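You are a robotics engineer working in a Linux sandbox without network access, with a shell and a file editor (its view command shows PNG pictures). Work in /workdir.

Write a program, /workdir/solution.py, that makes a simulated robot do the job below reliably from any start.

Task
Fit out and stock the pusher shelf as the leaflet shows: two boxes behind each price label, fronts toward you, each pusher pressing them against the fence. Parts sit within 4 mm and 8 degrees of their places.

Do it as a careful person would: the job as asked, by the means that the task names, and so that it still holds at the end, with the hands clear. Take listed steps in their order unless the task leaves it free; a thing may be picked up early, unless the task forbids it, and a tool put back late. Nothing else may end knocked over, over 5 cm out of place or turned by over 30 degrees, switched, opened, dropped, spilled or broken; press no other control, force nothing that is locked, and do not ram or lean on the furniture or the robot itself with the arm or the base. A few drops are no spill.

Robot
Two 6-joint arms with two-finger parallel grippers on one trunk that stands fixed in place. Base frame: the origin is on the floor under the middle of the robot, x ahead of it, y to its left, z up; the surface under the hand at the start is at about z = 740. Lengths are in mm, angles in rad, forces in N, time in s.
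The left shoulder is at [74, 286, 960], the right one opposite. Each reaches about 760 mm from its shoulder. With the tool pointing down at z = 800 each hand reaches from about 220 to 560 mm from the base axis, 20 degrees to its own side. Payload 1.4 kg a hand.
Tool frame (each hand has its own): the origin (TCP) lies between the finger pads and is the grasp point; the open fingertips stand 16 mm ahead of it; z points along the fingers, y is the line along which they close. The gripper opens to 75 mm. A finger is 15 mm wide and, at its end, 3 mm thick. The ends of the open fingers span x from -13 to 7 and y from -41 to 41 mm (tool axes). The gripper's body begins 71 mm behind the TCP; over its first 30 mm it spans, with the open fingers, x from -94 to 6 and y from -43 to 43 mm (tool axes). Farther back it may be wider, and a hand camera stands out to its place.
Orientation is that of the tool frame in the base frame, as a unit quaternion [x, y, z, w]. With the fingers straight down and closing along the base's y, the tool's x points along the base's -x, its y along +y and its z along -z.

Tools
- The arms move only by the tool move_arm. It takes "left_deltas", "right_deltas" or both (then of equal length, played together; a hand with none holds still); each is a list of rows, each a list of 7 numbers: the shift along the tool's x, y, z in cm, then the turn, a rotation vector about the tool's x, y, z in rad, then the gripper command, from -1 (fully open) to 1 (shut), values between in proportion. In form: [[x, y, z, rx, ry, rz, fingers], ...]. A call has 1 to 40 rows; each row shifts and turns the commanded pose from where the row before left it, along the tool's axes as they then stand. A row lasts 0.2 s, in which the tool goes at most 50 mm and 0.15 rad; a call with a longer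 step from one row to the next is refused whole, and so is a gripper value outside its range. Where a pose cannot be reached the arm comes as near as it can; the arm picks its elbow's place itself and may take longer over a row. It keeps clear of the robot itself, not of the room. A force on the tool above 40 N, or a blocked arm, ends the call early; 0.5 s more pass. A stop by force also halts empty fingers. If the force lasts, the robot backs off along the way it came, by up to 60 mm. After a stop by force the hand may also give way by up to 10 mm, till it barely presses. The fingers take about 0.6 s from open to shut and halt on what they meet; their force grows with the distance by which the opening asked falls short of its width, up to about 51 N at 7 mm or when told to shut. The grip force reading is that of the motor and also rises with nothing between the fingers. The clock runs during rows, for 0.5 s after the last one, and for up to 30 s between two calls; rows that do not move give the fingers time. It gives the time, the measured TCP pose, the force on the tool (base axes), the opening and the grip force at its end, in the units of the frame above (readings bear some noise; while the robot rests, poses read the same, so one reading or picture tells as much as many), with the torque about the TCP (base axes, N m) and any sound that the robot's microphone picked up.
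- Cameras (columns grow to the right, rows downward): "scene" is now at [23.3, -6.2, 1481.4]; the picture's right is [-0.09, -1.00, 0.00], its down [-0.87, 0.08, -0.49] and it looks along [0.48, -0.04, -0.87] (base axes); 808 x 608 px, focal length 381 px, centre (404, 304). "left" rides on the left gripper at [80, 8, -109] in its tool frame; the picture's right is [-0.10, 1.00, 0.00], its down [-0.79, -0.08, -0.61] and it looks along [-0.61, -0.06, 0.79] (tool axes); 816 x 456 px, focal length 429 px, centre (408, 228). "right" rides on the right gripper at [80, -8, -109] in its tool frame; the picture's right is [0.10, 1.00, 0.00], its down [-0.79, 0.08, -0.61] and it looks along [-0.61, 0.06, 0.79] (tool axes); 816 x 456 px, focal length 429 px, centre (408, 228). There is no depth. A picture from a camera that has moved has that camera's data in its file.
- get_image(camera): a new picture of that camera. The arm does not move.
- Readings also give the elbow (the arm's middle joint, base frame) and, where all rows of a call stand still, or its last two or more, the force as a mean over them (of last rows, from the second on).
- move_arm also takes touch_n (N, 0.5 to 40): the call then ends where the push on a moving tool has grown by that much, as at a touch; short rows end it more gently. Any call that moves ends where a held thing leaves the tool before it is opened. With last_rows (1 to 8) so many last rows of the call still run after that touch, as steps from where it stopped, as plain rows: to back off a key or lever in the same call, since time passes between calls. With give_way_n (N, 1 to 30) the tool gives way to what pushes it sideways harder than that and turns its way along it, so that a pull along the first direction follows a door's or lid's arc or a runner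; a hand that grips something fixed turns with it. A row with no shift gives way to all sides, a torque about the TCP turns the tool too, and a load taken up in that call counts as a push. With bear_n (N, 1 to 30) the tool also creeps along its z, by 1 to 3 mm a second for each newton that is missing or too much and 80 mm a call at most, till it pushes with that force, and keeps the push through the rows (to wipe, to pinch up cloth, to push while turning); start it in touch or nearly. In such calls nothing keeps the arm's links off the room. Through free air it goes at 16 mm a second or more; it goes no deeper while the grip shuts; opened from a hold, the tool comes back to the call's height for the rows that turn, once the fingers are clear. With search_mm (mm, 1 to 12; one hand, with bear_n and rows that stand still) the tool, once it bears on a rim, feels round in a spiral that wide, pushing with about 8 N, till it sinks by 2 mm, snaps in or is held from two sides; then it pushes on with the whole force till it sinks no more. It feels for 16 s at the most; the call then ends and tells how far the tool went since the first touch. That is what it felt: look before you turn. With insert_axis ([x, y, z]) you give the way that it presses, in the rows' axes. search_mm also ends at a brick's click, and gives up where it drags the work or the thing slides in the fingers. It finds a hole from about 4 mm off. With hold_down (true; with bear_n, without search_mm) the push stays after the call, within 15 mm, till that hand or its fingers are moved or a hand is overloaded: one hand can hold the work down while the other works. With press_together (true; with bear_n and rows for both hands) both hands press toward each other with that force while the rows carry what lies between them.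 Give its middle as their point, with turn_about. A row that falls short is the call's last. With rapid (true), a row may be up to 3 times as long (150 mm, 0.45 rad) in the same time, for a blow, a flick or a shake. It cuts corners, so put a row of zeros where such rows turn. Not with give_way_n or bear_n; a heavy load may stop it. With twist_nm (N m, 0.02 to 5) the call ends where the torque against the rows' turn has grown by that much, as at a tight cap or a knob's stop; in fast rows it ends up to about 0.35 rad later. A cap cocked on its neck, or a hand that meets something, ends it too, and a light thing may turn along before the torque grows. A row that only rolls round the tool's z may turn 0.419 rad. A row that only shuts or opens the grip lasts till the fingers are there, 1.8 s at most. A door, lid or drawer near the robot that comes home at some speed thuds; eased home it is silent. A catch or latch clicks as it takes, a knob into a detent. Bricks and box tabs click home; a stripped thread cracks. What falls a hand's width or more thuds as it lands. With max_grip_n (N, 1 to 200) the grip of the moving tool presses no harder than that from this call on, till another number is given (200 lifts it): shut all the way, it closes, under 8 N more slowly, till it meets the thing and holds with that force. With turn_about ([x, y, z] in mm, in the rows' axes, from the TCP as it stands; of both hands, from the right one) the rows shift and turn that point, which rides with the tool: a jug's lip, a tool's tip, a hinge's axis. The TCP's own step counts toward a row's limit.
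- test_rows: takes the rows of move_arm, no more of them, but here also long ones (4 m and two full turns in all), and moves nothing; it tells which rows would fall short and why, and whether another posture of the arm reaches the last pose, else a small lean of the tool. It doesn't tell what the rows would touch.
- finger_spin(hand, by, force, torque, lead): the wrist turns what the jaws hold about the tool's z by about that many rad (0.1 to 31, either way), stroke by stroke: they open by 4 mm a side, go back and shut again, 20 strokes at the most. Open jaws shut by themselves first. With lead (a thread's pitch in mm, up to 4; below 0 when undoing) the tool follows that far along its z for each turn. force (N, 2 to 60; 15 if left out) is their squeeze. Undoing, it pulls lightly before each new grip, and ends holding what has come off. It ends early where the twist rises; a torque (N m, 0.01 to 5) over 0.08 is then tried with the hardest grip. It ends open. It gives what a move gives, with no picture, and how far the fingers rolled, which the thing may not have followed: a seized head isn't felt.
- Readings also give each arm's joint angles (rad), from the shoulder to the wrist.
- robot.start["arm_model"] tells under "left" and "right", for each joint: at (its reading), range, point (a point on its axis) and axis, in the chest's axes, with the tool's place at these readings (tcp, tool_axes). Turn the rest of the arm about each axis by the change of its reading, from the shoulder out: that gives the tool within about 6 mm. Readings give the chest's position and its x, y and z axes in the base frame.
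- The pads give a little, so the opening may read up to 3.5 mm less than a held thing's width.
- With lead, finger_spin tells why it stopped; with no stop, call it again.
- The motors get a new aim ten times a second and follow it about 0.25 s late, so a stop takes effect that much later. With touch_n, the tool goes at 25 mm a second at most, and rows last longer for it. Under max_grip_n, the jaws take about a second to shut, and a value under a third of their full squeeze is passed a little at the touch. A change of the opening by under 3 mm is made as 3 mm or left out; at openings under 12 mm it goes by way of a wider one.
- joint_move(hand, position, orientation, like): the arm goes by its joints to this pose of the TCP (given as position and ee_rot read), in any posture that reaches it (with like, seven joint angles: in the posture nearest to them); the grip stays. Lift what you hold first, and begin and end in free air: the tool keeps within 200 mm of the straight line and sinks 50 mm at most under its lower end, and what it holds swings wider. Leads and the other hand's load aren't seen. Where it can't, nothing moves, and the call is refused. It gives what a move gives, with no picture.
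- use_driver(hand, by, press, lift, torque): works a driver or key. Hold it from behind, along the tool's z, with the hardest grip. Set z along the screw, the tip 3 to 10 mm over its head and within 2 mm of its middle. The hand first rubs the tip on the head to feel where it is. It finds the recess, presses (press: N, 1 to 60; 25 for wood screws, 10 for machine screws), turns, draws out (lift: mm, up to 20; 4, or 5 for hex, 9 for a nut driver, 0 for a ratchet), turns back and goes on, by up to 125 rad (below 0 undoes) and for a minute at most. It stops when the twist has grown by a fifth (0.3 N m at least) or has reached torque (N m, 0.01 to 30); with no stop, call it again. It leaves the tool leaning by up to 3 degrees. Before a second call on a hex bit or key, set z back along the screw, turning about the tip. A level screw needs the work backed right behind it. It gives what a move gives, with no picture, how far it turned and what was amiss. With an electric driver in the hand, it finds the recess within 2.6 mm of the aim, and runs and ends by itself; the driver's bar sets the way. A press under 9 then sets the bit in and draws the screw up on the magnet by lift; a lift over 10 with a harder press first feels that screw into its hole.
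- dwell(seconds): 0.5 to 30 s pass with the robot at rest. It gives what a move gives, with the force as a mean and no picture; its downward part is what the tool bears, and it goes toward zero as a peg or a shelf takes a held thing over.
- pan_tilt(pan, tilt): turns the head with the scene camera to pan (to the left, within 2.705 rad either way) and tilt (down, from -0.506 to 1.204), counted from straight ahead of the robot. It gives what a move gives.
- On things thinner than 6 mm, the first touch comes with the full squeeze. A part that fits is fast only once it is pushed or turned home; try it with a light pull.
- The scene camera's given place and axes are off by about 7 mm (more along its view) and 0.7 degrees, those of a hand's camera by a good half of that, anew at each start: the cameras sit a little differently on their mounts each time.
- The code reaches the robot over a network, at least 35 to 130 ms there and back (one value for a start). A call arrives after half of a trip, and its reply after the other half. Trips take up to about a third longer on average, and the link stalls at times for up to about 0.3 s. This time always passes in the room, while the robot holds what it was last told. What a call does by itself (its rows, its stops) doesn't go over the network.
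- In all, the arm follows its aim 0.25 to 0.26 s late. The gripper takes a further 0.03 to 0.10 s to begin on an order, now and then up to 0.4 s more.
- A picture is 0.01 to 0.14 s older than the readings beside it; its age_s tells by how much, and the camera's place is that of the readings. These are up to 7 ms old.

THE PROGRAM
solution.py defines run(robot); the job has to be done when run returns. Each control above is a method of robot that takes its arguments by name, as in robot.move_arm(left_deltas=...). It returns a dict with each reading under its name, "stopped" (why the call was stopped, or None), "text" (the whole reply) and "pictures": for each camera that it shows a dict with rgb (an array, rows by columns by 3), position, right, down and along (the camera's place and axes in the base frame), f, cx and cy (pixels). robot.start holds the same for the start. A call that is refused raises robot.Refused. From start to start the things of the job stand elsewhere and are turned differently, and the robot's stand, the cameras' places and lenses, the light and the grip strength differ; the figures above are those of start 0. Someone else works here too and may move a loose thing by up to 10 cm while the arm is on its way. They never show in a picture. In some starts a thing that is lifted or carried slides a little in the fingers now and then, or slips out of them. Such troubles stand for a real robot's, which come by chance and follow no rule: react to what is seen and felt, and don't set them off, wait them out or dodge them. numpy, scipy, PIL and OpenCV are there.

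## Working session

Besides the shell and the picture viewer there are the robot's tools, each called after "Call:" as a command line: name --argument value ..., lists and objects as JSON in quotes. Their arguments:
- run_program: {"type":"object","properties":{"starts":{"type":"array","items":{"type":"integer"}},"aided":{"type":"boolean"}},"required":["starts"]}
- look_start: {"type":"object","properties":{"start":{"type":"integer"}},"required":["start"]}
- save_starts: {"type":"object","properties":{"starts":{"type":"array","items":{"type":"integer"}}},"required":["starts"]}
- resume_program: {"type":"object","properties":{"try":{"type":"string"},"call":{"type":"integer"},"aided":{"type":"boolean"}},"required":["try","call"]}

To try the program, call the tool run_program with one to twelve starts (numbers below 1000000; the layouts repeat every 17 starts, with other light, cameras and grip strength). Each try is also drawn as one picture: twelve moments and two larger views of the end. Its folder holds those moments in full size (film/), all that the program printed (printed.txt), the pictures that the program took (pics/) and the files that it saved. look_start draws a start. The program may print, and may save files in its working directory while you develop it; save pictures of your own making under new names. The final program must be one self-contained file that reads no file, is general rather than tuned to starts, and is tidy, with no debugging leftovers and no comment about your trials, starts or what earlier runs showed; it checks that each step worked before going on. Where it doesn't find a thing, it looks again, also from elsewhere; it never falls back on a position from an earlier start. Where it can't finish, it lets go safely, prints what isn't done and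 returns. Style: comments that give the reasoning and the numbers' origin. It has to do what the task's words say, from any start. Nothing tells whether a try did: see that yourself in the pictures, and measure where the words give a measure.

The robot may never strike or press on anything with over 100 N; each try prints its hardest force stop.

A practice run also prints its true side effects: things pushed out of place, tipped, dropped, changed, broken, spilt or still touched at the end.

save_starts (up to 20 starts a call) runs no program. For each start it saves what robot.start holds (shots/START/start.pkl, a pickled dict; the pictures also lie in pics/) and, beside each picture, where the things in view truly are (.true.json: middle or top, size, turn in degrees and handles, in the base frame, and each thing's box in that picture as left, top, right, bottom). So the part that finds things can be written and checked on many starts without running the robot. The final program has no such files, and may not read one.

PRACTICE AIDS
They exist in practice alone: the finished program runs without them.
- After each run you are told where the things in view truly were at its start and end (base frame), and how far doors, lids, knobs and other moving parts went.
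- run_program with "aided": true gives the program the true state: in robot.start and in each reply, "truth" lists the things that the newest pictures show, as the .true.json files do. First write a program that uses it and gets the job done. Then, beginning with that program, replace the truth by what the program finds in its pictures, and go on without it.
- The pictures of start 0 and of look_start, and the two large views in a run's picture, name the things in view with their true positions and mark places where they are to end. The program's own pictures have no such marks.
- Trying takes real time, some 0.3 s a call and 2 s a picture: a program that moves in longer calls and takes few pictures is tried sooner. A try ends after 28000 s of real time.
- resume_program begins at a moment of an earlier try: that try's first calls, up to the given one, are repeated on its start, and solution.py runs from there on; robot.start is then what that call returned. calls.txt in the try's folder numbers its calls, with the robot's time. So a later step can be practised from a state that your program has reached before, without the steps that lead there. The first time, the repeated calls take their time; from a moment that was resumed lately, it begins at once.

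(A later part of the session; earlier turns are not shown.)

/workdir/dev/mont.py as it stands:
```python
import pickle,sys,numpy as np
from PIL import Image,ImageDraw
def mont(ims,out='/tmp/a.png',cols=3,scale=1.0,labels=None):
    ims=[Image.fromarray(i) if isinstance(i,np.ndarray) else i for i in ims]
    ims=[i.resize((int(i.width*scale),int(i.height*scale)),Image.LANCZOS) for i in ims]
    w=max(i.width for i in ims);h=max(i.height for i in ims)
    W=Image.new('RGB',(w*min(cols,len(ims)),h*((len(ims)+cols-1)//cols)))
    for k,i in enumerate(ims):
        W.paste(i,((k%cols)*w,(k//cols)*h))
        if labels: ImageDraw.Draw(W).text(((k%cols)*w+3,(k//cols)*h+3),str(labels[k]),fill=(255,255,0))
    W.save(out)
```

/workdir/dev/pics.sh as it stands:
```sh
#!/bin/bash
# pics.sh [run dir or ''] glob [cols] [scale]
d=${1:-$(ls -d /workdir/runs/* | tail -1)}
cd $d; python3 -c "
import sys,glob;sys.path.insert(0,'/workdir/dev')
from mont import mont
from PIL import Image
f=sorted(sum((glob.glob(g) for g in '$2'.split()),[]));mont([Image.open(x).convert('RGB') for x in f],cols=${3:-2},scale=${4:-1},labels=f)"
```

Call:
run_program --starts '[17,18,19,21,25,30]' --aided true

```text
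start 17: the program ran to its end; ended at 920 s after 591 calls; force stops 0; side effects: none; picture: runs/019_start17/film.png
truly, at the start (base frame, mm): shelf divider middle [461.0, -290.0, 773.0], turned -95.0 degrees; shelf divider middle [360.0, -353.0, 773.0], turned -80.0 degrees; shelf divider middle [430.0, -412.0, 773.0], turned -87.0 degrees; shelf divider middle [427.0, -508.0, 773.0], turned -80.0 degrees; front fence middle [381.0, -72.0, 763.0], turned -89.0 degrees; rose soap box middle [302.0, 168.0, 781.0], turned -88.0 degrees; rose soap box middle [491.0, 240.0, 781.0], turned -101.0 degrees; tea soap box middle [377.0, 250.0, 781.0], turned -82.0 degrees; tea soap box middle [641.0, 254.0, 781.0], turned 92.0 degrees; plaster box middle [431.0, 363.0, 785.0], turned -84.0 degrees; plaster box middle [555.0, 397.0, 785.0], turned -116.0 degrees; price strip middle [314.0, -143.0, 755.0], turned -95.0 degrees; left pusher middle [456.0, 50.0, 788.0], slid to -0.0 (shut 0.0, open 135.0); right pusher middle [456.0, -176.0, 788.0], slid to -0.0 (shut 0.0, open 135.0); middle pusher middle [456.0, -76.0, 788.0], slid to -0.0 (shut 0.0, open 135.0)
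truly, at the end (base frame, mm): shelf divider middle [530.0, -13.0, 783.0], turned -90.0 degrees; shelf divider middle [530.0, -214.0, 783.0], turned -90.0 degrees; shelf divider middle [530.0, -140.0, 783.0], turned -90.0 degrees; shelf divider middle [530.0, 113.0, 783.0], turned -90.0 degrees; front fence middle [437.0, -50.0, 773.0], turned -90.0 degrees; rose soap box middle [464.0, 53.0, 803.0], turned -90.0 degrees; rose soap box middle [529.0, 53.0, 803.0], turned -90.0 degrees; tea soap box middle [467.0, -74.0, 803.0], turned -90.0 degrees; tea soap box middle [530.0, -79.0, 803.0], turned -90.0 degrees; plaster box middle [466.0, -179.0, 807.0], turned -90.0 degrees; plaster box middle [522.0, -179.0, 807.0], turned -90.0 degrees; price strip middle [415.0, -50.0, 765.0], turned -90.0 degrees
truly, parts that move: left pusher slides from 0 (shut) to 135 (open) mm: -0 at the start, -0 to 134.9 on the way, 134.5 at the end; right pusher slides from 0 (shut) to 135 (open) mm: -0 at the start, -0 to 135 on the way, 134.5 at the end; middle pusher slides from 0 (shut) to 135 (open) mm: -0 at the start, -0 to 135 on the way, 134.5 at the end
divider 2: the divider did not go all the way down
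back rose box: the rose is not where it was
release the rose pusher: the pusher is out of reach
release the rose pusher: the pusher is out of reach
release the rose pusher: the pusher is out of reach
release the rose pusher: the pusher is out of reach
release the rose pusher: the pusher is out of reach
release the rose pusher: the pusher is out of reach
Stopped (too many tries at: release the rose pusher). Not done: release the rose pusher, release the tea pusher, release the plaster pusher.
real 607 cpu 174 calls 591

start 18: the program ran to its end; ended at 907 s after 575 calls; force stops 0; side effects: none; picture: runs/019_start18/film.png
truly, at the start (base frame, mm): shelf divider middle [525.0, -135.0, 773.0], turned -105.0 degrees; shelf divider middle [586.0, -219.0, 773.0], turned -88.0 degrees; shelf divider middle [408.0, -242.0, 773.0], turned -68.0 degrees; shelf divider middle [585.0, -344.0, 773.0], turned -90.0 degrees; front fence middle [392.0, 151.0, 763.0], turned -87.0 degrees; rose soap box middle [369.0, 401.0, 781.0], turned -62.0 degrees; rose soap box middle [562.0, 401.0, 781.0], turned -89.0 degrees; tea soap box middle [470.0, 364.0, 781.0], turned -80.0 degrees; tea soap box middle [662.0, 416.0, 781.0], turned -60.0 degrees; plaster box middle [446.0, 546.0, 785.0], turned -114.0 degrees; plaster box middle [567.0, 565.0, 785.0], turned -87.0 degrees; price strip middle [334.0, 14.0, 755.0], turned 87.0 degrees; right pusher middle [506.0, -26.0, 788.0], slid to -0.0 (shut 0.0, open 135.0); middle pusher middle [506.0, 74.0, 788.0], slid to -0.0 (shut 0.0, open 135.0); left pusher middle [506.0, 200.0, 788.0], slid to -0.0 (shut 0.0, open 135.0)
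truly, at the end (base frame, mm): shelf divider middle [580.0, 263.0, 783.0], turned -90.0 degrees; shelf divider middle [580.0, -63.0, 783.0], turned -90.0 degrees; shelf divider middle [580.0, 137.0, 783.0], turned 90.0 degrees; shelf divider middle [580.0, 11.0, 783.0], turned -90.0 degrees; front fence middle [487.0, 100.0, 773.0], turned -90.0 degrees; rose soap box middle [510.0, 203.0, 803.0], turned -90.0 degrees; rose soap box middle [552.0, 202.0, 803.0], turned -90.0 degrees; tea soap box middle [515.0, 77.0, 803.0], turned -90.0 degrees; tea soap box middle [589.0, 73.0, 803.0], turned -89.0 degrees; plaster box middle [515.0, -28.0, 807.0], turned -90.0 degrees; plaster box middle [582.0, -28.0, 807.0], turned -90.0 degrees; price strip middle [465.0, 99.0, 765.0], turned -90.0 degrees
truly, parts that move: right pusher slides from 0 (shut) to 135 (open) mm: -0 at the start, -0 to 135 on the way, 134.5 at the end; middle pusher slides from 0 (shut) to 135 (open) mm: -0 at the start, -0 to 134.7 on the way, 134.5 at the end; left pusher slides from 0 (shut) to 135 (open) mm: -0 at the start, -0 to 135 on the way, 76.5 at the end
back tea box: the tea is not where it was
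release the tea pusher: the pusher is out of reach
release the tea pusher: the pusher is out of reach
release the tea pusher: the pusher is out of reach
release the tea pusher: the pusher is out of reach
release the tea pusher: the pusher is out of reach
release the tea pusher: the pusher is out of reach
Stopped (too many tries at: release the tea pusher). Not done: release the tea pusher, release the plaster pusher.
real 609 cpu 183 calls 575

start 19: the program ran to its end; ended at 750 s after 485 calls; force stops 0; side effects: none; picture: runs/019_start19/film.png
truly, at the start (base frame, mm): shelf divider middle [433.0, -164.0, 773.0], turned -87.0 degrees; shelf divider middle [300.0, -256.0, 773.0], turned -102.0 degrees; shelf divider middle [502.0, -287.0, 773.0], turned -92.0 degrees; shelf divider middle [508.0, -402.0, 773.0], turned -114.0 degrees; front fence middle [296.0, 124.0, 763.0], turned -87.0 degrees; rose soap box middle [269.0, 379.0, 781.0], turned -89.0 degrees; rose soap box middle [441.0, 330.0, 781.0], turned -83.0 degrees; tea soap box middle [359.0, 316.0, 781.0], turned -88.0 degrees; tea soap box middle [553.0, 352.0, 781.0], turned -92.0 degrees; plaster box middle [362.0, 482.0, 785.0], turned -91.0 degrees; plaster box middle [485.0, 474.0, 785.0], turned -94.0 degrees; price strip middle [235.0, -26.0, 755.0], turned -89.0 degrees; right pusher middle [406.0, -76.0, 788.0], slid to -0.0 (shut 0.0, open 135.0); middle pusher middle [406.0, 24.0, 788.0], slid to -0.0 (shut 0.0, open 135.0); left pusher middle [406.0, 150.0, 788.0], slid to -0.0 (shut 0.0, open 135.0)
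truly, at the end (base frame, mm): shelf divider middle [480.0, 213.0, 783.0], turned -90.0 degrees; shelf divider middle [480.0, -113.0, 783.0], turned -90.0 degrees; shelf divider middle [480.0, -39.0, 783.0], turned -90.0 degrees; shelf divider middle [480.0, 87.0, 783.0], turned -90.0 degrees; front fence middle [387.0, 50.0, 773.0], turned -90.0 degrees; rose soap box middle [482.0, 152.0, 803.0], turned -89.0 degrees; rose soap box middle [418.0, 153.0, 803.0], turned -90.0 degrees; tea soap box middle [416.0, 26.0, 803.0], turned -90.0 degrees; tea soap box middle [480.0, 26.0, 803.0], turned -90.0 degrees; plaster box middle [478.0, -78.0, 807.0], turned -90.0 degrees; plaster box middle [416.0, -75.0, 807.0], turned -90.0 degrees; price strip middle [365.0, 50.0, 765.0], turned -90.0 degrees
truly, parts that move: right pusher slides from 0 (shut) to 135 (open) mm: -0 at the start, -0 to 135 on the way, 134.5 at the end; middle pusher slides from 0 (shut) to 135 (open) mm: -0 at the start, -0 to 135 on the way, 134.6 at the end; left pusher slides from 0 (shut) to 135 (open) mm: -0 at the start, -0 to 135 on the way, 134.5 at the end
release the rose pusher: the pusher is out of reach
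release the rose pusher: the pusher is out of reach
release the rose pusher: the pusher is out of reach
release the rose pusher: the pusher is out of reach
release the rose pusher: the pusher is out of reach
release the rose pusher: the pusher is out of reach
Stopped (too many tries at: release the rose pusher). Not done: release the rose pusher, release the tea pusher, release the plaster pusher.
real 519 cpu 154 calls 485

start 21: the program ran to its end; ended at 403 s after 243 calls; force stops 0; side effects: none; picture: runs/019_start21/film.png
truly, at the start (base frame, mm): shelf divider middle [497.0, -237.0, 773.0], turned -86.0 degrees; shelf divider middle [379.0, -295.0, 773.0], turned -85.0 degrees; shelf divider middle [375.0, -359.0, 773.0], turned -76.0 degrees; shelf divider middle [570.0, -402.0, 773.0], turned -102.0 degrees; front fence middle [356.0, -29.0, 763.0], turned -86.0 degrees; rose soap box middle [310.0, 300.0, 781.0], turned -89.0 degrees; rose soap box middle [507.0, 259.0, 781.0], turned -97.0 degrees; tea soap box middle [429.0, 261.0, 781.0], turned -77.0 degrees; tea soap box middle [601.0, 355.0, 781.0], turned -77.0 degrees; plaster box middle [436.0, 406.0, 785.0], turned -96.0 degrees; plaster box middle [518.0, 384.0, 785.0], turned -62.0 degrees; price strip middle [288.0, 6.0, 755.0], turned -94.0 degrees; right pusher middle [456.0, -126.0, 788.0], slid to -0.0 (shut 0.0, open 135.0); middle pusher middle [456.0, -26.0, 788.0], slid to -0.0 (shut 0.0, open 135.0); left pusher middle [456.0, 100.0, 788.0], slid to -0.0 (shut 0.0, open 135.0)
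truly, at the end (base frame, mm): shelf divider middle [530.0, 37.0, 783.0], turned -90.0 degrees; shelf divider middle [530.0, -163.0, 783.0], turned -90.0 degrees; shelf divider middle [530.0, 163.0, 783.0], turned 90.0 degrees; shelf divider middle [530.0, -89.0, 783.0], turned -90.0 degrees; front fence middle [437.0, 1.0, 773.0], turned -90.0 degrees; rose soap box middle [310.0, 300.0, 781.0], turned -89.0 degrees; rose soap box middle [507.0, 259.0, 781.0], turned -97.0 degrees; tea soap box middle [429.0, 261.0, 781.0], turned -77.0 degrees; tea soap box middle [601.0, 355.0, 781.0], turned -77.0 degrees; plaster box middle [436.0, 406.0, 785.0], turned -96.0 degrees; plaster box middle [518.0, 384.0, 785.0], turned -62.0 degrees; price strip middle [286.0, 5.0, 755.0], turned -94.0 degrees
truly, parts that move: right pusher slides from 0 (shut) to 135 (open) mm: -0 at the start, -0 to -0 on the way, -0 at the end; middle pusher slides from 0 (shut) to 135 (open) mm: -0 at the start, -0 to -0 on the way, -0 at the end; left pusher slides from 0 (shut) to 135 (open) mm: -0 at the start, -0 to -0 on the way, -0 at the end
price strip: stopped in row 4 (right hand): the held thing left the tool; the commanded pose is now the measured one
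Stopped (dropped). Not done: price strip, lock the rose pusher, lock the tea pusher, lock the plaster pusher, front plaster box, front rose box, front tea box, back plaster box, back rose box, back tea box, release the rose pusher, release the tea pusher, release the plaster pusher.
real 309 cpu 93 calls 243

start 25: the program ran to its end; ended at 763 s after 490 calls; force stops 0; side effects: none; picture: runs/019_start25/film.png
truly, at the start (base frame, mm): shelf divider middle [410.0, -288.0, 773.0], turned -76.0 degrees; shelf divider middle [415.0, -355.0, 773.0], turned -83.0 degrees; shelf divider middle [385.0, -421.0, 773.0], turned -95.0 degrees; shelf divider middle [524.0, -506.0, 773.0], turned -95.0 degrees; front fence middle [311.0, -70.0, 763.0], turned -95.0 degrees; rose soap box middle [269.0, 175.0, 781.0], turned 18.0 degrees; rose soap box middle [439.0, 220.0, 781.0], turned -82.0 degrees; tea soap box middle [370.0, 235.0, 781.0], turned -88.0 degrees; tea soap box middle [552.0, 225.0, 781.0], turned 29.0 degrees; plaster box middle [297.0, 292.0, 785.0], turned -67.0 degrees; plaster box middle [531.0, 331.0, 785.0], turned 66.0 degrees; price strip middle [263.0, -75.0, 755.0], turned -92.0 degrees; left pusher middle [406.0, 50.0, 788.0], slid to -0.0 (shut 0.0, open 135.0); middle pusher middle [406.0, -76.0, 788.0], slid to -0.0 (shut 0.0, open 135.0); right pusher middle [406.0, -176.0, 788.0], slid to -0.0 (shut 0.0, open 135.0)
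truly, at the end (base frame, mm): shelf divider middle [479.0, -213.0, 783.0], turned -90.0 degrees; shelf divider middle [480.0, -13.0, 783.0], turned -90.0 degrees; shelf divider middle [480.0, -139.0, 783.0], turned -90.0 degrees; shelf divider middle [480.0, 113.0, 783.0], turned -90.0 degrees; front fence middle [387.0, -52.0, 779.0], turned -90.0 degrees; rose soap box middle [416.0, 53.0, 803.0], turned -90.0 degrees; rose soap box middle [480.0, 52.0, 803.0], turned -90.0 degrees; tea soap box middle [480.0, -74.0, 803.0], turned -90.0 degrees; tea soap box middle [415.0, -74.0, 803.0], turned -90.0 degrees; plaster box middle [478.0, -174.0, 807.0], turned -90.0 degrees; plaster box middle [414.0, -174.0, 807.0], turned -90.0 degrees; price strip middle [365.0, -51.0, 765.0], turned -90.0 degrees
truly, parts that move: left pusher slides from 0 (shut) to 135 (open) mm: -0 at the start, -0 to 135 on the way, 134.5 at the end; middle pusher slides from 0 (shut) to 135 (open) mm: -0 at the start, -0 to 135 on the way, 134.5 at the end; right pusher slides from 0 (shut) to 135 (open) mm: -0 at the start, -0 to 135 on the way, 134.5 at the end
release the rose pusher: the pusher is out of reach
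release the rose pusher: the pusher is out of reach
release the rose pusher: the pusher is out of reach
release the rose pusher: the pusher is out of reach
release the rose pusher: the pusher is out of reach
release the rose pusher: the pusher is out of reach
Stopped (too many tries at: release the rose pusher). Not done: release the rose pusher, release the tea pusher, release the plaster pusher.
real 530 cpu 141 calls 490

start 30: the program ran to its end; ended at 860 s after 539 calls; force stops 0; side effects: none; picture: runs/019_start30/film.png
truly, at the start (base frame, mm): shelf divider middle [423.0, -276.0, 773.0], turned -84.0 degrees; shelf divider middle [413.0, -325.0, 773.0], turned -92.0 degrees; shelf divider middle [421.0, -410.0, 773.0], turned -105.0 degrees; shelf divider middle [252.0, -491.0, 773.0], turned -92.0 degrees; front fence middle [265.0, -46.0, 763.0], turned -88.0 degrees; rose soap box middle [252.0, 217.0, 781.0], turned -92.0 degrees; rose soap box middle [384.0, 210.0, 781.0], turned -91.0 degrees; tea soap box middle [323.0, 230.0, 781.0], turned -92.0 degrees; tea soap box middle [498.0, 257.0, 781.0], turned 2.0 degrees; plaster box middle [210.0, 339.0, 785.0], turned -85.0 degrees; plaster box middle [282.0, 387.0, 785.0], turned -115.0 degrees; price strip middle [222.0, -129.0, 755.0], turned -88.0 degrees; left pusher middle [356.0, 50.0, 788.0], slid to -0.0 (shut 0.0, open 135.0); right pusher middle [356.0, -176.0, 788.0], slid to -0.0 (shut 0.0, open 135.0); middle pusher middle [356.0, -76.0, 788.0], slid to -0.0 (shut 0.0, open 135.0); leaflet middle [688.0, -49.0, 873.0], turned -93.0 degrees
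truly, at the end (base frame, mm): shelf divider middle [430.0, -214.0, 783.0], turned -90.0 degrees; shelf divider middle [430.0, -13.0, 783.0], turned -90.0 degrees; shelf divider middle [430.0, 113.0, 783.0], turned -90.0 degrees; shelf divider middle [430.0, -139.0, 783.0], turned -90.0 degrees; front fence middle [336.0, -50.0, 773.0], turned -90.0 degrees; rose soap box middle [359.0, 52.0, 803.0], turned -90.0 degrees; rose soap box middle [402.0, 53.0, 803.0], turned -90.0 degrees; tea soap box middle [431.0, -73.0, 803.0], turned -89.0 degrees; tea soap box middle [365.0, -74.0, 803.0], turned -90.0 degrees; plaster box middle [425.0, -179.0, 807.0], turned -90.0 degrees; plaster box middle [364.0, -178.0, 807.0], turned -90.0 degrees; price strip middle [315.0, -51.0, 765.0], turned -90.0 degrees
truly, parts that move: left pusher slides from 0 (shut) to 135 (open) mm: -0 at the start, -0 to 135 on the way, 76.5 at the end; right pusher slides from 0 (shut) to 135 (open) mm: -0 at the start, -0 to 135 on the way, 134.5 at the end; middle pusher slides from 0 (shut) to 135 (open) mm: -0 at the start, -0 to 135 on the way, 134.5 at the end
price strip: the front of the strip can't be told
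price strip: the front of the strip can't be told
price strip: the front of the strip can't be told
release the tea pusher: the pusher is out of reach
release the tea pusher: the pusher is out of reach
release the tea pusher: the pusher is out of reach
release the tea pusher: the pusher is out of reach
release the tea pusher: the pusher is out of reach
release the tea pusher: the pusher is out of reach
Stopped (too many tries at: release the tea pusher). Not done: release the tea pusher, release the plaster pusher.
real 565 cpu 166 calls 539
```

```bash
cd /workdir; sed -n '/STEP fence/,/STEP lock/p' runs/019_start25/log.txt | grep -v "found\|survey" | cut -c1-230 | head -34; echo; sed -n '/STEP price/,$p' runs/019_start21/log.txt | cut -c1-200; echo;  sed -n '/STEP divider 2/,/STEP divider 3/p' runs/019_start17/log.txt | grep -v "found\|survey\|look" | cut -c1-200
```

```text
[189 299] STEP fence
[189 299] leg left fence [316.9 -75.1 740.    0.   -0.  -94.9] [-70.   0.  44. 180.   0. 180.] 0 goal [392.5 -54.7 750.    0.   -0.  -89.6]
[192 308]   look l sh0.42/562 pu0.43/24 pu0.46/170 di0.58/176 di0.54/145 di0.72/52 st0.44/121 fe0.62/288 corr [-0.58  0.34  0.04 -0.03 -0.13  0.02] true-est [0.7 0.1 0. ] dyaw 0.2 tilt 0 (est 0) w=29.4
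[194 310]   look l sh0.36/533 pu0.46/60 pu0.43/201 di0.47/162 di0.53/96 di0.73/28 st0.39/104 fe0.62/291 corr [-0.57 -0.41 -0.04  0.12 -0.09  0.14] true-est [0.7 0.  0. ] dyaw 0.3 tilt 0 (est 0) w=29.4
[204 318]    bias [-0.   -0.23  0.7   0.11 -0.47 -0.07] opening 3.5
[208 322]    slide [ 0.02 -3.6 ] -0.97 7.71
[208 322]   look l sh0.51/354 pu0.42/162 pu0.45/43 di0.50/247 di0.54/141 st0.43/229 corr [-0.18 -0.05 -0.33 -0.09  0.08  0.03] true-est [-0.1  0.1  0.5] dyaw 0.2 tilt 1 (est 1) w=3.5
[212 327] peck -5 0.0 [-5.71 -1.1   0.15 -5.3  -1.01 16.85]
[213 328] slid [-2.89  0.98 -0.23 -2.07 -1.1  23.33]
[214 330] down [-0.05 -0.39  0.9   0.05 -0.37  9.08]
[215 332] pushed [-0.7  -0.15  1.26 -0.68  0.23  5.39]
[216 334] pushed [-0.53 -0.04  1.96 -0.53  0.71  2.55]
[220 338]   look l sh0.49/642 pu0.45/203 pu0.75/18 di0.47/221 di0.69/96 st0.44/216 fe0.67/258 corr [ 0.29  0.2   0.29 -0.03  0.02 -0.05] true-est [2.  0.1 5.6] dyaw -0.1 tilt 2 (est 0) w=13.3
[220 338] placed (np.float64(0.6686088109470133), np.int64(258)) [-0.    0.29  0.36  0.36 -0.    0.05]
[223 345]   OFF fence fence true-est [ 2.1 -0.9  5.2] dyaw -0.1 tilt 2 (est 0)
[223 345] STEP price strip
[225 354]   look r sh0.35/306 pu0.50/42 di0.60/33 fe0.59/167 st0.66/245 ro0.51/129 corr [-0.65  0.05 -1.33  0.08  0.01 -0.16] true-est [-0.6  1.   0. ] dyaw -0.1 tilt 0 (est 0) w=12.9
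[225 354] leg left strip [267.8 -81.  740.   -0.   -0.  -91.5] [-45.   0.  30. 180.  10. 180.] 0 goal [370.6 -54.9 750.    0.   -0.  -89.6]
[229 368]   look l sh0.46/455 pu0.42/132 pu0.43/87 di0.67/61 di0.58/53 fe0.20/306 st0.61/154 corr [0.26 0.07 0.19 0.01 0.02 0.04] true-est [-0.3 -0.1  0. ] dyaw -0.1 tilt 0 (est 0) w=36.4
[231 369]   look l sh0.37/425 pu0.37/22 pu0.45/89 di0.69/39 di0.54/30 fe0.23/314 st0.58/174 corr [ 0.18 -0.27 -0.29  0.07  0.02  0.01] true-est [-0.3 -0.   0. ] dyaw -0.1 tilt 0 (est 0) w=36.4
[238 376]    bias [-0.35 -0.12 -3.32  0.02 -2.61  0.12] opening 10.1
[241 379]    slide [0.2  0.87] 2.18 8.86
[241 379]   look l sh0.52/218 pu0.39/88 pu0.36/105 di0.45/220 di0.67/166 di0.55/47 fe0.54/172 corr [ 0.29  0.42  0.1  -0.18  0.01 -0.09] true-est [0.1 0.6 1.3] dyaw 0.2 tilt 1 (est 1) w=10.1
[245 384] peck -5 0.0 [-5.23  0.18  4.41 -5.69  0.2  21.79]
[246 385] slid [ 1.26 -1.76  5.82  1.08  0.24 16.52]
[247 387] down [ 1.28 -1.57  2.01  1.27 -0.5  -0.76]
[251 391]   look l sh0.52/315 pu0.43/81 pu0.38/110 di0.43/230 di0.69/155 di0.65/42 fe0.54/145 st0.71/171 corr [ 0.07 -0.32  0.05 -0.01  0.02 -0.04] true-est [ 1.   0.7 -0.1] dyaw -0.1 tilt 0 (est 0) w=15.0
[251 391] placed (np.float64(0.7093548039757344), np.int64(171)) [ 0.   -0.4   0.05  0.46 -0.01  0.13]
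[254 398]   OFF fence fence true-est [ 2.1 -0.9  4.3] dyaw -0.9 tilt 2 (est 0)
[254 398] STEP lock the rose pusher

[224 369] STEP price strip
[226 375]   look l sh0.66/376 pu0.81/17 pu0.70/37 di0.82/83 di0.85/45 fe0.74/176 st0.80/243 ro0.70/86 ro0.50/83 te0.56/125 te0.64/56 pl0.77/34 corr [-1.64 -0.35  1.08 -0.46 -0.28  0.01] true-est [ 0.1
[226 375] leg right strip [288.9   5.1 740.    0.    0.  -94.2] [-15.   0.  30. 180.  10.  -0.] 0 goal [415.9  -1.5 750.    0.   -0.  -90.2]
[230 386]   look r sh0.58/498 pu0.56/101 di0.79/81 di0.77/37 fe0.70/297 st0.69/139 ro0.69/76 ro0.55/28 te0.52/39 te0.62/83 corr [ 0.21  0.16 -0.32  0.02 -0.01  0.03] true-est [-0.1 -0.3 -0. ] dyaw -0.
[232 388]   look r sh0.49/598 pu0.51/86 di0.77/41 fe0.65/317 st0.66/180 ro0.62/64 te0.48/22 corr [ 0.28 -0.17  0.02  0.02  0.02 -0.04] true-est [-0.5 -0.4 -0. ] dyaw -0.0 tilt 0 (est 0) w=37.1
[238 394]    bias [-0.46 -0.01 -4.35 -0.    0.56 -0.02] opening 10.1
[239 396]    SAID stopped in row 4 (right hand): the held thing left the tool; the commanded pose is now the measured one ['stopped in row 4 (right hand): the held thing left the tool; the commanded p
[239 396] DROPPED 0.0
[240 396]   look r sh0.46/618 pu0.49/74 di0.72/36 fe0.64/304 st0.44/59 ro0.54/37 te0.48/60 corr [ 0.19 -0.19  0.19  0.02  0.01 -0.02]  w=0.0
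[243 402] survey: pushers [np.float64(-0.0), np.float64(0.0), np.float64(-0.0)] missing []

[66 145] STEP divider 2
[66 145] leg right divider [ 462.9 -279.6  740.     0.     0.    -5.2] [  0.   0.  49. 180.  20. 180.] 0 goal [531.6  -1.7 750.    0.    0.    0.2]
[77 164]    bias [-1.49  0.25  2.09  0.23  0.9   0.14] opening 2.2
[81 170]    slide [ 0.57 -1.34] -0.62 2.19
[85 174] peck -5 0.0 [-5.21 -0.24  2.23 -4.43  0.38 18.17]
[86 176] slid [-4.12  0.74  2.91 -2.8   0.09 23.6 ]
[87 178] down [-0.39 -0.66  6.23 -0.34 -1.23 10.33]
[88 181] pushed [-4.75 -0.1   7.25 -4.72 -0.08 10.03]
[89 184] pushed [-3.33  0.83  5.19 -3.33  1.5   5.75]
[90 186] pushed [-3.03  1.91  4.68 -3.02  2.7   5.73]
[95 193]    slide [3.   3.04] -2.76 7.92
[97 195]    slide [1.05 2.88] -4.05 3.87
[108 208] STEP divider 2
[108 208] leg right divider [ 464.1 -280.3  740.     0.     0.    -5.1] [  0.   0.  49. 180.  20. 180.] 0 goal [531.6  -1.7 750.    0.    0.    0.2]
[121 229]    bias [-1.57  0.22  1.35  0.13  0.09  0.16] opening 2.2
[125 235]    slide [ 0.   -0.41] -0.05 0.47
[129 240] peck -5 0.0 [-7.16  1.9  10.13 -6.25  2.36 27.3 ]
[133 244] peck -5 0.35 [-8.94  1.23  9.86 -7.93  1.22 27.94]
[138 249] peck -5 -2.23 [-8.3  -2.34  2.95 -7.4  -2.64 20.03]
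[139 250] slid [ 2.54 -0.54 -0.74  3.49 -0.45 16.9 ]
[140 252] down [ 2.65 -1.64  0.11  2.69 -2.18  3.48]
[141 254] pushed [ 3.87  0.81 -1.09  3.88  0.33  0.47]
[145 259] placed (np.float64(0.6569397411370431), np.int64(219)) [-0.44  0.15 -0.02  0.06  0.06 -0.16]
[147 264] STEP divider 3
```

```bash
cd /workdir; sed -n '/STEP front plaster/,/STEP release/p' runs/019_start18/log.txt | grep -v "found\|survey" | sed 's/look \(.\) .* corr/look \1/; s/np.float64//g; s/np.int64//g; s/  */ /g' | cut -c1-150 
```

```text
[273 471] STEP front plaster box
[273 471] leg left plaster [ 431.6 547.5 740. 0. -0. -114.4] [ 0. 0. 74. 180. 10. -0.] 0 relay [ 354. 89.8 740. 0. 0. -157.5]
[276 480] look l [-0.97 0.03 -1.47 -0.16 -0.36 -0.04] true-est [-0.4 -1. -0. ] dyaw 0.5 tilt 0 (est 0) w=66.0
[278 482] look l [-0.11 -0.08 0.17 -0.05 -0.11 -0.03] true-est [ 2.1 -1.2 -0. ] dyaw 0.6 tilt 0 (est 0) w=66.0
[286 491] bias [0. 0. 0. 0. 0. 0.] opening 38.9
[290 498] slide [1.18 4.39] -2.18 6.24
[290 498] look l [ 0.13 -0.09 0.75 -0.15 0.13 -0.08] true-est [ 0.7 -1.1 1.3] dyaw 0.0 tilt 4 (est 3) w=38.9
[292 500] slide [1.14 4.44] -2.21 0.09
[292 500] look l [ 0.26 -0.17 0.02 -0.05 0.01 0.11] true-est [1.7 0.4 1.9] dyaw 0.4 tilt 1 (est 1) w=38.9
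[301 511] STEP front plaster box
[301 511] leg right plaster [ 355.2 88.4 740. 0. 0. -157.5] [ 0. 0. 74. 180. 30. -0.] 0 goal [504.7 -24.4 762. -0. -0. -89.3]
[304 521] look r [-0.2 -0.32 -0.78 -0.01 0.05 -0.01] true-est [-0.8 0.6 0. ] dyaw -0.3 tilt 0 (est 0) w=66.1
[306 523] look r [-0.2 -0.63 0.21 0.03 -0.01 0.03] true-est [0.8 0.4 0. ] dyaw -0.4 tilt 0 (est 0) w=66.1
[313 532] bias [0. 0. 0. 0. 0. 0.] opening 38.9
[317 538] slide [3.38 4.79] -2.74 7.94
[317 538] look r [ 0.73 -0.55 -0.1 0.03 0.11 0.04] true-est [ 3. 2.2 -0. ] dyaw -0.1 tilt 4 (est 3) w=38.9
[319 540] slide [3.5 4.68] -2.71 0.22
[319 540] look r [ 0.34 -0.74 0.28 -0.03 -0.01 -0.03] true-est [ 2.6 0.3 -0.4] dyaw -0.0 tilt 5 (est 5) w=38.9
[323 544] peck -5 0.0 [-6.87 1.9 41.62 -5.82 1.98 53.3 ]
[324 546] slid [ 5.97 -0.36 38.63 7. -0.29 50.23]
[326 548] levelled [ 3.89 0.08 38.04 3.89 0.42 38.46]
[327 550] down [ 2.37 2.95 -0.56 2.38 3.19 -0.2 ]
[331 555] look r [-0.18 -0.33 -0.05 -0.03 -0.02 -0.02] true-est [ 1.7 -0. 0.1] dyaw -0.2 tilt 0 (est 0) w=47.9
[331 555] placed ((0.6238484578958354), (128)) [ 1.64 3.25 -0.14 -0.19 -0.38 0.2 ]
[333 560] STEP front rose box
[333 560] leg left rose [357.1 401.9 740. 0. 0. -61.5] [ 0. 0. 66. 180. 0. 180.] 0 goal [503. 201.6 762. -0. -0. -89.3]
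[336 570] look l [ 0.47 0.47 -0.4 0.02 -0.02 -0.08] true-est [2.9 0.4 0. ] dyaw -0.2 tilt 0 (est 0) w=67.8
[338 572] look l [-0.19 -0.06 -0.19 0.06 -0.06 0.04] true-est [0.4 0.4 0. ] dyaw -0.3 tilt 0 (est 0) w=67.8
[341 577] bias [0. 0. 0. 0. 0. 0.] opening 41.9
[345 583] slide [-1.97 0.12] 1.25 2.73
[345 583] look l [ 0.05 0.09 0.28 -0.02 -0.05 -0.05] true-est [-1. -0.9 1.3] dyaw -0.1 tilt 1 (est 2) w=41.9
[347 584] slide [-2.73 -1.22] 3.08 3.51
[347 584] look l [ 0.01 -0.07 0.58 0.04 -0.01 0.02] true-est [-0.4 -0.8 -0.1] dyaw -0.0 tilt 1 (est 2) w=41.9
[349 586] slide [-2.03 0.32] 1.44 3.45
[349 586] look l [-0.31 0.09 0.01 -0.02 -0.04 0.09] true-est [-0.6 -1.5 1.7] dyaw -0.0 tilt 3 (est 2) w=41.9
[353 591] peck -5 0.0 [-6.53 1.15 39.94 -5.58 0.77 54.86]
[354 592] slid [ 7.43 -0.61 38.27 8.37 -0.64 53.17]
[356 594] levelled [ 4.77 -0.3 39.75 4.78 -0.46 41.07]
[357 596] down [3.06 2.9 0.69 3.07 3.09 1.59]
[361 600] look l [ 0.02 0.26 0.2 0. -0.01 0.05] true-est [ 0.6 -0.9 0.4] dyaw 0.2 tilt 0 (est 0) w=49.8
[361 600] placed ((0.6589729926948207), (115)) [-2.63 2.53 -0.37 0.36 0. -0.18]
[363 605] STEP front tea box
[363 605] leg left tea [458.6 366.1 740. 0. -0. -79.4] [ 0. 0. 66. 180. 10. 180.] 0 goal [504.5 75.6 762. -0. -0. -89.3]
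[366 618] look l [ 0.98 0. -0.68 -0.02 0.14 -0.08] true-est [ 0.4 -0.2 0. ] dyaw -0.2 tilt 0 (est 0) w=67.8
[368 619] look l [ 0.22 0.15 -0.26 0.01 0.04 0.02] true-est [ 0.4 -0.3 0. ] dyaw -0.3 tilt 0 (est 0) w=67.8
[377 629] bias [0. 0. 0. 0. 0. 0.] opening 41.9
[381 636] slide [-1.87 -0.42] 2.79 4.42
[381 636] look l [ 0.37 -1.81 0.56 0.21 -0.07 0.01] true-est [-0.6 -2.2 -0.6] dyaw -0.1 tilt 1 (est 2) w=41.9
[383 638] slide [-1.84 -0.46] 2.81 0.09
[383 638] look l [-0.46 0.95 -0.45 -0.18 -0.1 0.12] true-est [0.4 0.1 0.4] dyaw -0.2 tilt 2 (est 0) w=41.9
[387 643] peck -5 0.0 [-4.33 0.12 38.11 -3.44 0.12 52.65]
[388 644] slid [ 5.19 -1.41 40.93 6.11 -0.96 55.6 ]
[390 647] levelled [ 3.41 1.69 41.23 3.42 1.09 42.75]
[391 648] down [2.51 1.03 2.14 2.51 1.59 1.95]
[395 652] look l [ 0.32 0.44 0.2 0.01 -0.04 0.02] true-est [ 0.4 -0.8 0.6] dyaw -0.1 tilt 0 (est 0) w=49.8
[395 652] placed ((0.7446226659751826), (106)) [-2.4 2.97 -0.55 -0.28 -0. 0.11]
[397 658] STEP back plaster box
[397 658] leg left plaster [553.2 566.6 740. 0. 0. -86.6] [ 12. 0. 74. 180. -20. 180.] 0 relay [354. 169.8 740. 0. 0. -90. ]
[400 666] look l [ 0.02 -0.37 -0.21 0.06 0. 0.02] true-est [-0.1 -1.4 -0. ] dyaw 0.4 tilt 0 (est 0) w=65.8
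[402 667] look l [ 0. -0.1 -0.12 0.02 -0.02 0.02] true-est [ 0.1 -1.2 -0. ] dyaw 0.3 tilt 0 (est 0) w=65.8
[410 677] bias [0. 0. 0. 0. 0. 0.] opening 38.9
[414 684] slide [-1.31 1.01] -1.53 3.77
[414 684] look l [-0.9 0.11 -0.2 -0.05 -0.1 -0.18] true-est [0.1 0.8 2.3] dyaw -0.3 tilt 0 (est 2) w=38.9
[416 686] slide [-1.33 0.99] -1.62 0.15
[416 686] look l [-0.18 0.07 0.09 -0.01 -0.01 -0.11] true-est [-1.6 0.4 2.2] dyaw -0.5 tilt 1 (est 0) w=38.9
[425 699] STEP back plaster box
[425 699] leg left plaster [356.3 171.1 740. -0. 0. -89.2] [-12. 0. 74. 180. -20. -0.] 0 goal [576.4 -23.5 763.7 5. -0. -89.3]
[428 705] look l [-0.38 0.9 -0.28 -0.04 -0.06 0.03] true-est [0. 1.7 0. ] dyaw 0.4 tilt 0 (est 0) w=65.8
[430 707] look l [-0.09 0.08 -0.13 -0.03 0.02 -0.09] true-est [-0.4 1.8 0. ] dyaw 0.6 tilt 0 (est 0) w=65.8
[436 716] bias [0. 0. 0. 0. 0. 0.] opening 38.9
[440 721] slide [-0.32 0.21] 0.76 0.97
[440 721] look l [-1.66 1.23 0.39 -0.21 -0.26 -0.13] true-est [-2.3 -2.8 -1.8] dyaw -0.1 tilt 10 (est 11) w=38.9
[444 726] peck -5 0.0 [-6.36 3.86 39.41 -5.24 3.55 51.46]
[445 728] slid [ 7.24 5.87 42.55 8.25 6.15 53.99]
[447 730] levelled [ 2.06 -0.77 37.95 2.07 -1.16 39.23]
[448 732] down [ 3.32 2.29 -2.22 3.32 2.34 -2.28]
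[452 736] look l [-0.46 -0.86 0.16 0.1 0.1 -0.04] true-est [ 0.5 -2. 1.2] dyaw -0.4 tilt 0 (est 3) w=47.9
[452 736] placed ((0.6192719965693021), (93)) [-2.57 2.59 -3. -2.31 0.15 -0.64]
[454 741] STEP back rose box
[454 741] leg left rose [549.2 403. 740. 0. -0. -87.9] [ 0. 0. 66. 180. 0. -0.] 0 goal [565.9 202.4 762. -0. -0. -89.3]
[457 748] look l [ 0.05 0.13 0.12 -0.06 0.01 0. ] true-est [-1.8 0.7 0. ] dyaw -0.4 tilt 0 (est 0) w=68.0
[459 750] look l [ 0.41 0.3 -0.3 -0.03 0.05 0.01] true-est [ 1.6 -1.5 0. ] dyaw -0.3 tilt 0 (est 0) w=68.0
[468 760] bias [0. 0. 0. 0. 0. 0.] opening 41.9
[472 765] slide [1.58 1.13] 0.48 2.68
[472 765] look l [ 0.99 -0.69 -0.3 0.07 0.14 -0.03] true-est [-0.9 -0.7 0.6] dyaw 0.1 tilt 7 (est 7) w=41.9
[474 766] slide [0.54 0.06] -0.65 3.22
[474 766] look l [ 0.2 -0.14 -0.34 0.11 -0.01 -0.02] true-est [-0.5 -1. 0.6] dyaw -0.3 tilt 6 (est 6) w=41.9
[476 768] slide [ 0.52 -0.24] -1.06 0.89
[476 768] look l [0.64 0.25 0.08 0. 0.05 0.06] true-est [ 0.6 -0.7 -0.6] dyaw 0.3 tilt 6 (est 6) w=41.9
[479 771] SAID None ['left hand out of reach, approached as far as the arm can: row 1 (row 1: joint 4 at its end (1 is at the shoulder); short by 5.0 
[480 772] peck -5 0.0 [ -4.73 -24.81 44.75 -3.83 -23.92 59.22]
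[481 774] slid [ 5.09 -25.71 43. 6.04 -25.59 57.99]
[483 778] levelled [ 2.94 -22.46 38.01 2.95 -21.83 39.53]
[484 780] down [ 2.84 -8.12 0.76 2.84 -7.73 0.47]
[488 784] look l [-0.09 0.2 0.04 0.17 -0.01 0.06] true-est [-0.8 1.8 0.3] dyaw -0.2 tilt 0 (est 2) w=49.8
[488 784] placed ((0.7377438775452944), (86)) [ -1.24 -24.12 -0.18 -2.47 0.02 0.2 ]
[490 788] STEP back tea box
[490 788] leg left tea [648.4 418.5 740. 0. -0. -60.1] [ 0. 0. 74.2 180. -20. -0. ] -15 relay [ 376. 209.8 740. 0. 0. -112.5]
[493 796] look l [ 0.61 -0.46 -1.15 0.04 0.13 -0.01] true-est [-0.9 0.3 0. ] dyaw 0.6 tilt 0 (est 0) w=74.8
[495 797] look l [0. 0. 0. 0. 0. 0.] true-est [11.9 59.7 0. ] dyaw -7.4 tilt 0 (est 0) w=74.8
[499 803] STEP back tea box
[499 803] leg left tea [707.8 439. 740. 0. -0. -68.2] [ 0. 0. 85.2 180. 0. -0. ] -35 relay [376. 369.8 740. 0. 0. -90. ]
[502 811] look l [-0.01 0.82 -0.22 -0.29 -0. 0.01] true-est [0.2 2.5 0. ] dyaw 0.8 tilt 0 (est 0) w=74.8
[504 812] look l [-0.08 0.14 -0.38 -0.09 -0.03 0.02] true-est [-0.4 1.8 0. ] dyaw 1.1 tilt 0 (est 0) w=74.8
[511 821] bias [0. 0. 0. 0. 0. 0.] opening 47.5
[515 826] slide [-1.94 -6.22] 0.44 6.91
[515 826] look l [0. 0. 0. 0. 0. 0.] true-est [ 2.3 -4.1 1.8] dyaw -0.1 tilt 8 (est 2) w=44.2
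[517 827] slide [-1.5 -6.06] 1.19 1.95
[517 827] look l [0. 0. 0. 0. 0. 0.] true-est [ 1.6 -4.2 3. ] dyaw 0.5 tilt 10 (est 0) w=44.2
[526 838] STEP back tea box
[526 838] leg left tea [369.6 370.1 740. 0. -0. -90.3] [-15. 0. 66. 180. -10. -0.] 0 goal [576.3 76.5 763.8 5. -0. -89.3]
[529 843] look l [-0.77 -0.31 0.26 0.03 -0.11 0.02] true-est [-2.1 2. 0. ] dyaw 0.2 tilt 0 (est 0) w=68.2
[531 845] look l [ 0.52 -0.08 -0.23 0.02 0.11 -0. ] true-est [-0.2 2.5 0. ] dyaw 0.3 tilt 0 (est 0) w=68.2
[538 853] bias [0. 0. 0. 0. 0. 0.] opening 41.9
[542 859] slide [ 0.19 -2.61] 0.34 3.06
[542 859] look l [-1.68 0.13 1.21 -0.03 -0.39 -0.17] true-est [-1.2 -0. 0.7] dyaw 0.5 tilt 5 (est 5) w=41.9
[544 861] slide [ 0.28 -2.7 ] 0.08 0.37
[544 861] look l [-0.18 0.31 0.42 -0.18 -0.07 -0.07] true-est [-0.5 -1.3 1.3] dyaw -0.2 tilt 6 (est 5) w=41.9
[548 866] peck -5 0.0 [-5.82 3.88 41.78 -4.88 4.42 56.63]
[549 867] slid [ 5.65 7.98 42.57 6.58 7.89 57.33]
[551 870] levelled [ 1.96 3.77 40.74 1.97 3.72 42.15]
[552 872] down [1.69 2.5 1.02 1.69 2.61 1.86]
[556 875] look l [ 0.13 -0.23 0. 0.14 0.15 0.13] true-est [0.6 0.2 0.8] dyaw -0.1 tilt 0 (est 1) w=49.8
[556 875] placed ((0.6855682979884417), (137)) [ 0.35 3.71 -2.92 -5.55 0.07 1.06]
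[558 880] OFF plaster back plaster box true-est [ 4.5 -2. 1.2] dyaw 0.6 tilt 0 (est 3)
[558 880] STEP release the rose pusher
```

```bash
cd /workdir; sed -n '/STEP price/,/leg .* strip/p' runs/019_start30/log.txt | grep -v "found\|survey" | cut -c1-200; f=$(sed -n '/STEP price/,/leg .* strip/p' runs/019_start30/log.txt | grep look | sed 's/^\[\([0-9]*\) .*/\1/' | awk '{printf "o%04d.jpg ", $1}' | cut -d' ' -f1,2,3,10); dev/pics.sh runs/019_start30 "$f" 2 0.8
```

```text
[199 314] STEP price strip
[201 322]   look r sh0.44/499 pu0.50/137 pu0.50/257 pu0.64/30 di0.65/43 di0.76/83 di0.75/47 fe0.40/261 st0.56/211 ro0.55/129 ro0.53/32 te0.55/113 corr [ 1.3  -0.28 -0.11  0.09 -0.02 -0.01] true-est [-
[203 324]   look r sh0.53/649 pu0.58/128 pu0.55/196 pu0.58/65 di0.71/64 di0.74/115 di0.74/120 fe0.63/362 st0.57/112 corr [-0.47 -0.17 -0.15 -0.05  0.   -0.  ] true-est [-0.3 -1.   0. ] dyaw 0.2 tilt 0
[205 327]   look r sh0.55/572 pu0.61/102 pu0.61/150 pu0.63/42 di0.78/85 di0.84/114 di0.85/39 fe0.73/266 st0.62/187 ro0.62/104 ro0.50/77 te0.55/78 te0.57/36 pl0.66/44 pl0.73/49 corr [-0.01  0.55 -0.09 
[209 335] STEP price strip
[211 343]   look r sh0.44/482 pu0.54/133 pu0.51/251 pu0.61/55 di0.71/39 di0.77/86 di0.75/82 fe0.47/264 st0.59/177 ro0.53/117 ro0.72/32 te0.55/98 corr [ 0.09 -0.14 -0.05  0.05  0.04 -0.  ] true-est [-0
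[213 345]   look r sh0.53/694 pu0.60/127 pu0.54/195 pu0.59/66 di0.72/69 di0.75/119 di0.74/123 fe0.64/358 st0.60/147 corr [-0.33 -0.23 -0.04 -0.04 -0.03  0.01] true-est [-0.5 -1.1  0. ] dyaw 0.2 tilt 0
[215 348]   look r sh0.55/604 pu0.56/102 pu0.61/158 pu0.63/43 di0.76/81 di0.83/111 di0.84/38 fe0.71/267 st0.59/176 ro0.61/103 ro0.48/74 te0.56/79 te0.57/35 pl0.64/24 pl0.70/49 corr [-0.09  0.38 -0.07 
[219 356] STEP price strip
[221 364]   look r sh0.46/473 pu0.52/135 pu0.51/252 pu0.62/52 di0.71/39 di0.78/82 di0.73/78 fe0.47/257 st0.58/153 ro0.56/92 ro0.52/32 te0.54/98 corr [ 0.61 -0.27 -0.09  0.09  0.04  0.  ] true-est [-0.
[223 366]   look r sh0.52/544 pu0.59/121 pu0.53/194 pu0.58/65 di0.72/71 di0.74/122 di0.74/124 fe0.63/372 st0.54/195 corr [-0.32 -0.15  0.02 -0.04 -0.03  0.02] true-est [-0.8 -1.1  0. ] dyaw 0.1 tilt 0
[225 368]   look r sh0.54/581 pu0.59/102 pu0.61/154 pu0.61/43 di0.76/88 di0.83/114 di0.84/39 fe0.71/264 st0.59/150 ro0.61/77 ro0.47/73 te0.57/77 te0.57/36 pl0.71/49 corr [-0.33  0.42  0.09 -0.07  0.02
[229 377] STEP price strip
[231 384]   look r sh0.46/482 pu0.56/128 pu0.50/248 pu0.54/60 di0.73/44 di0.79/90 di0.74/89 fe0.42/253 st0.56/141 ro0.56/68 ro0.73/31 te0.55/95 corr [ 0.21  0.1   0.04  0.06  0.01 -0.02] true-est [-0.
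[231 384] leg left strip [ 227.7 -135.5  740.    -0.     0.   -87.2] [-15.   0.  30. 180.  10. 180.] 0 goal [318.3 -54.7 750.    0.    0.  -89.2]
```

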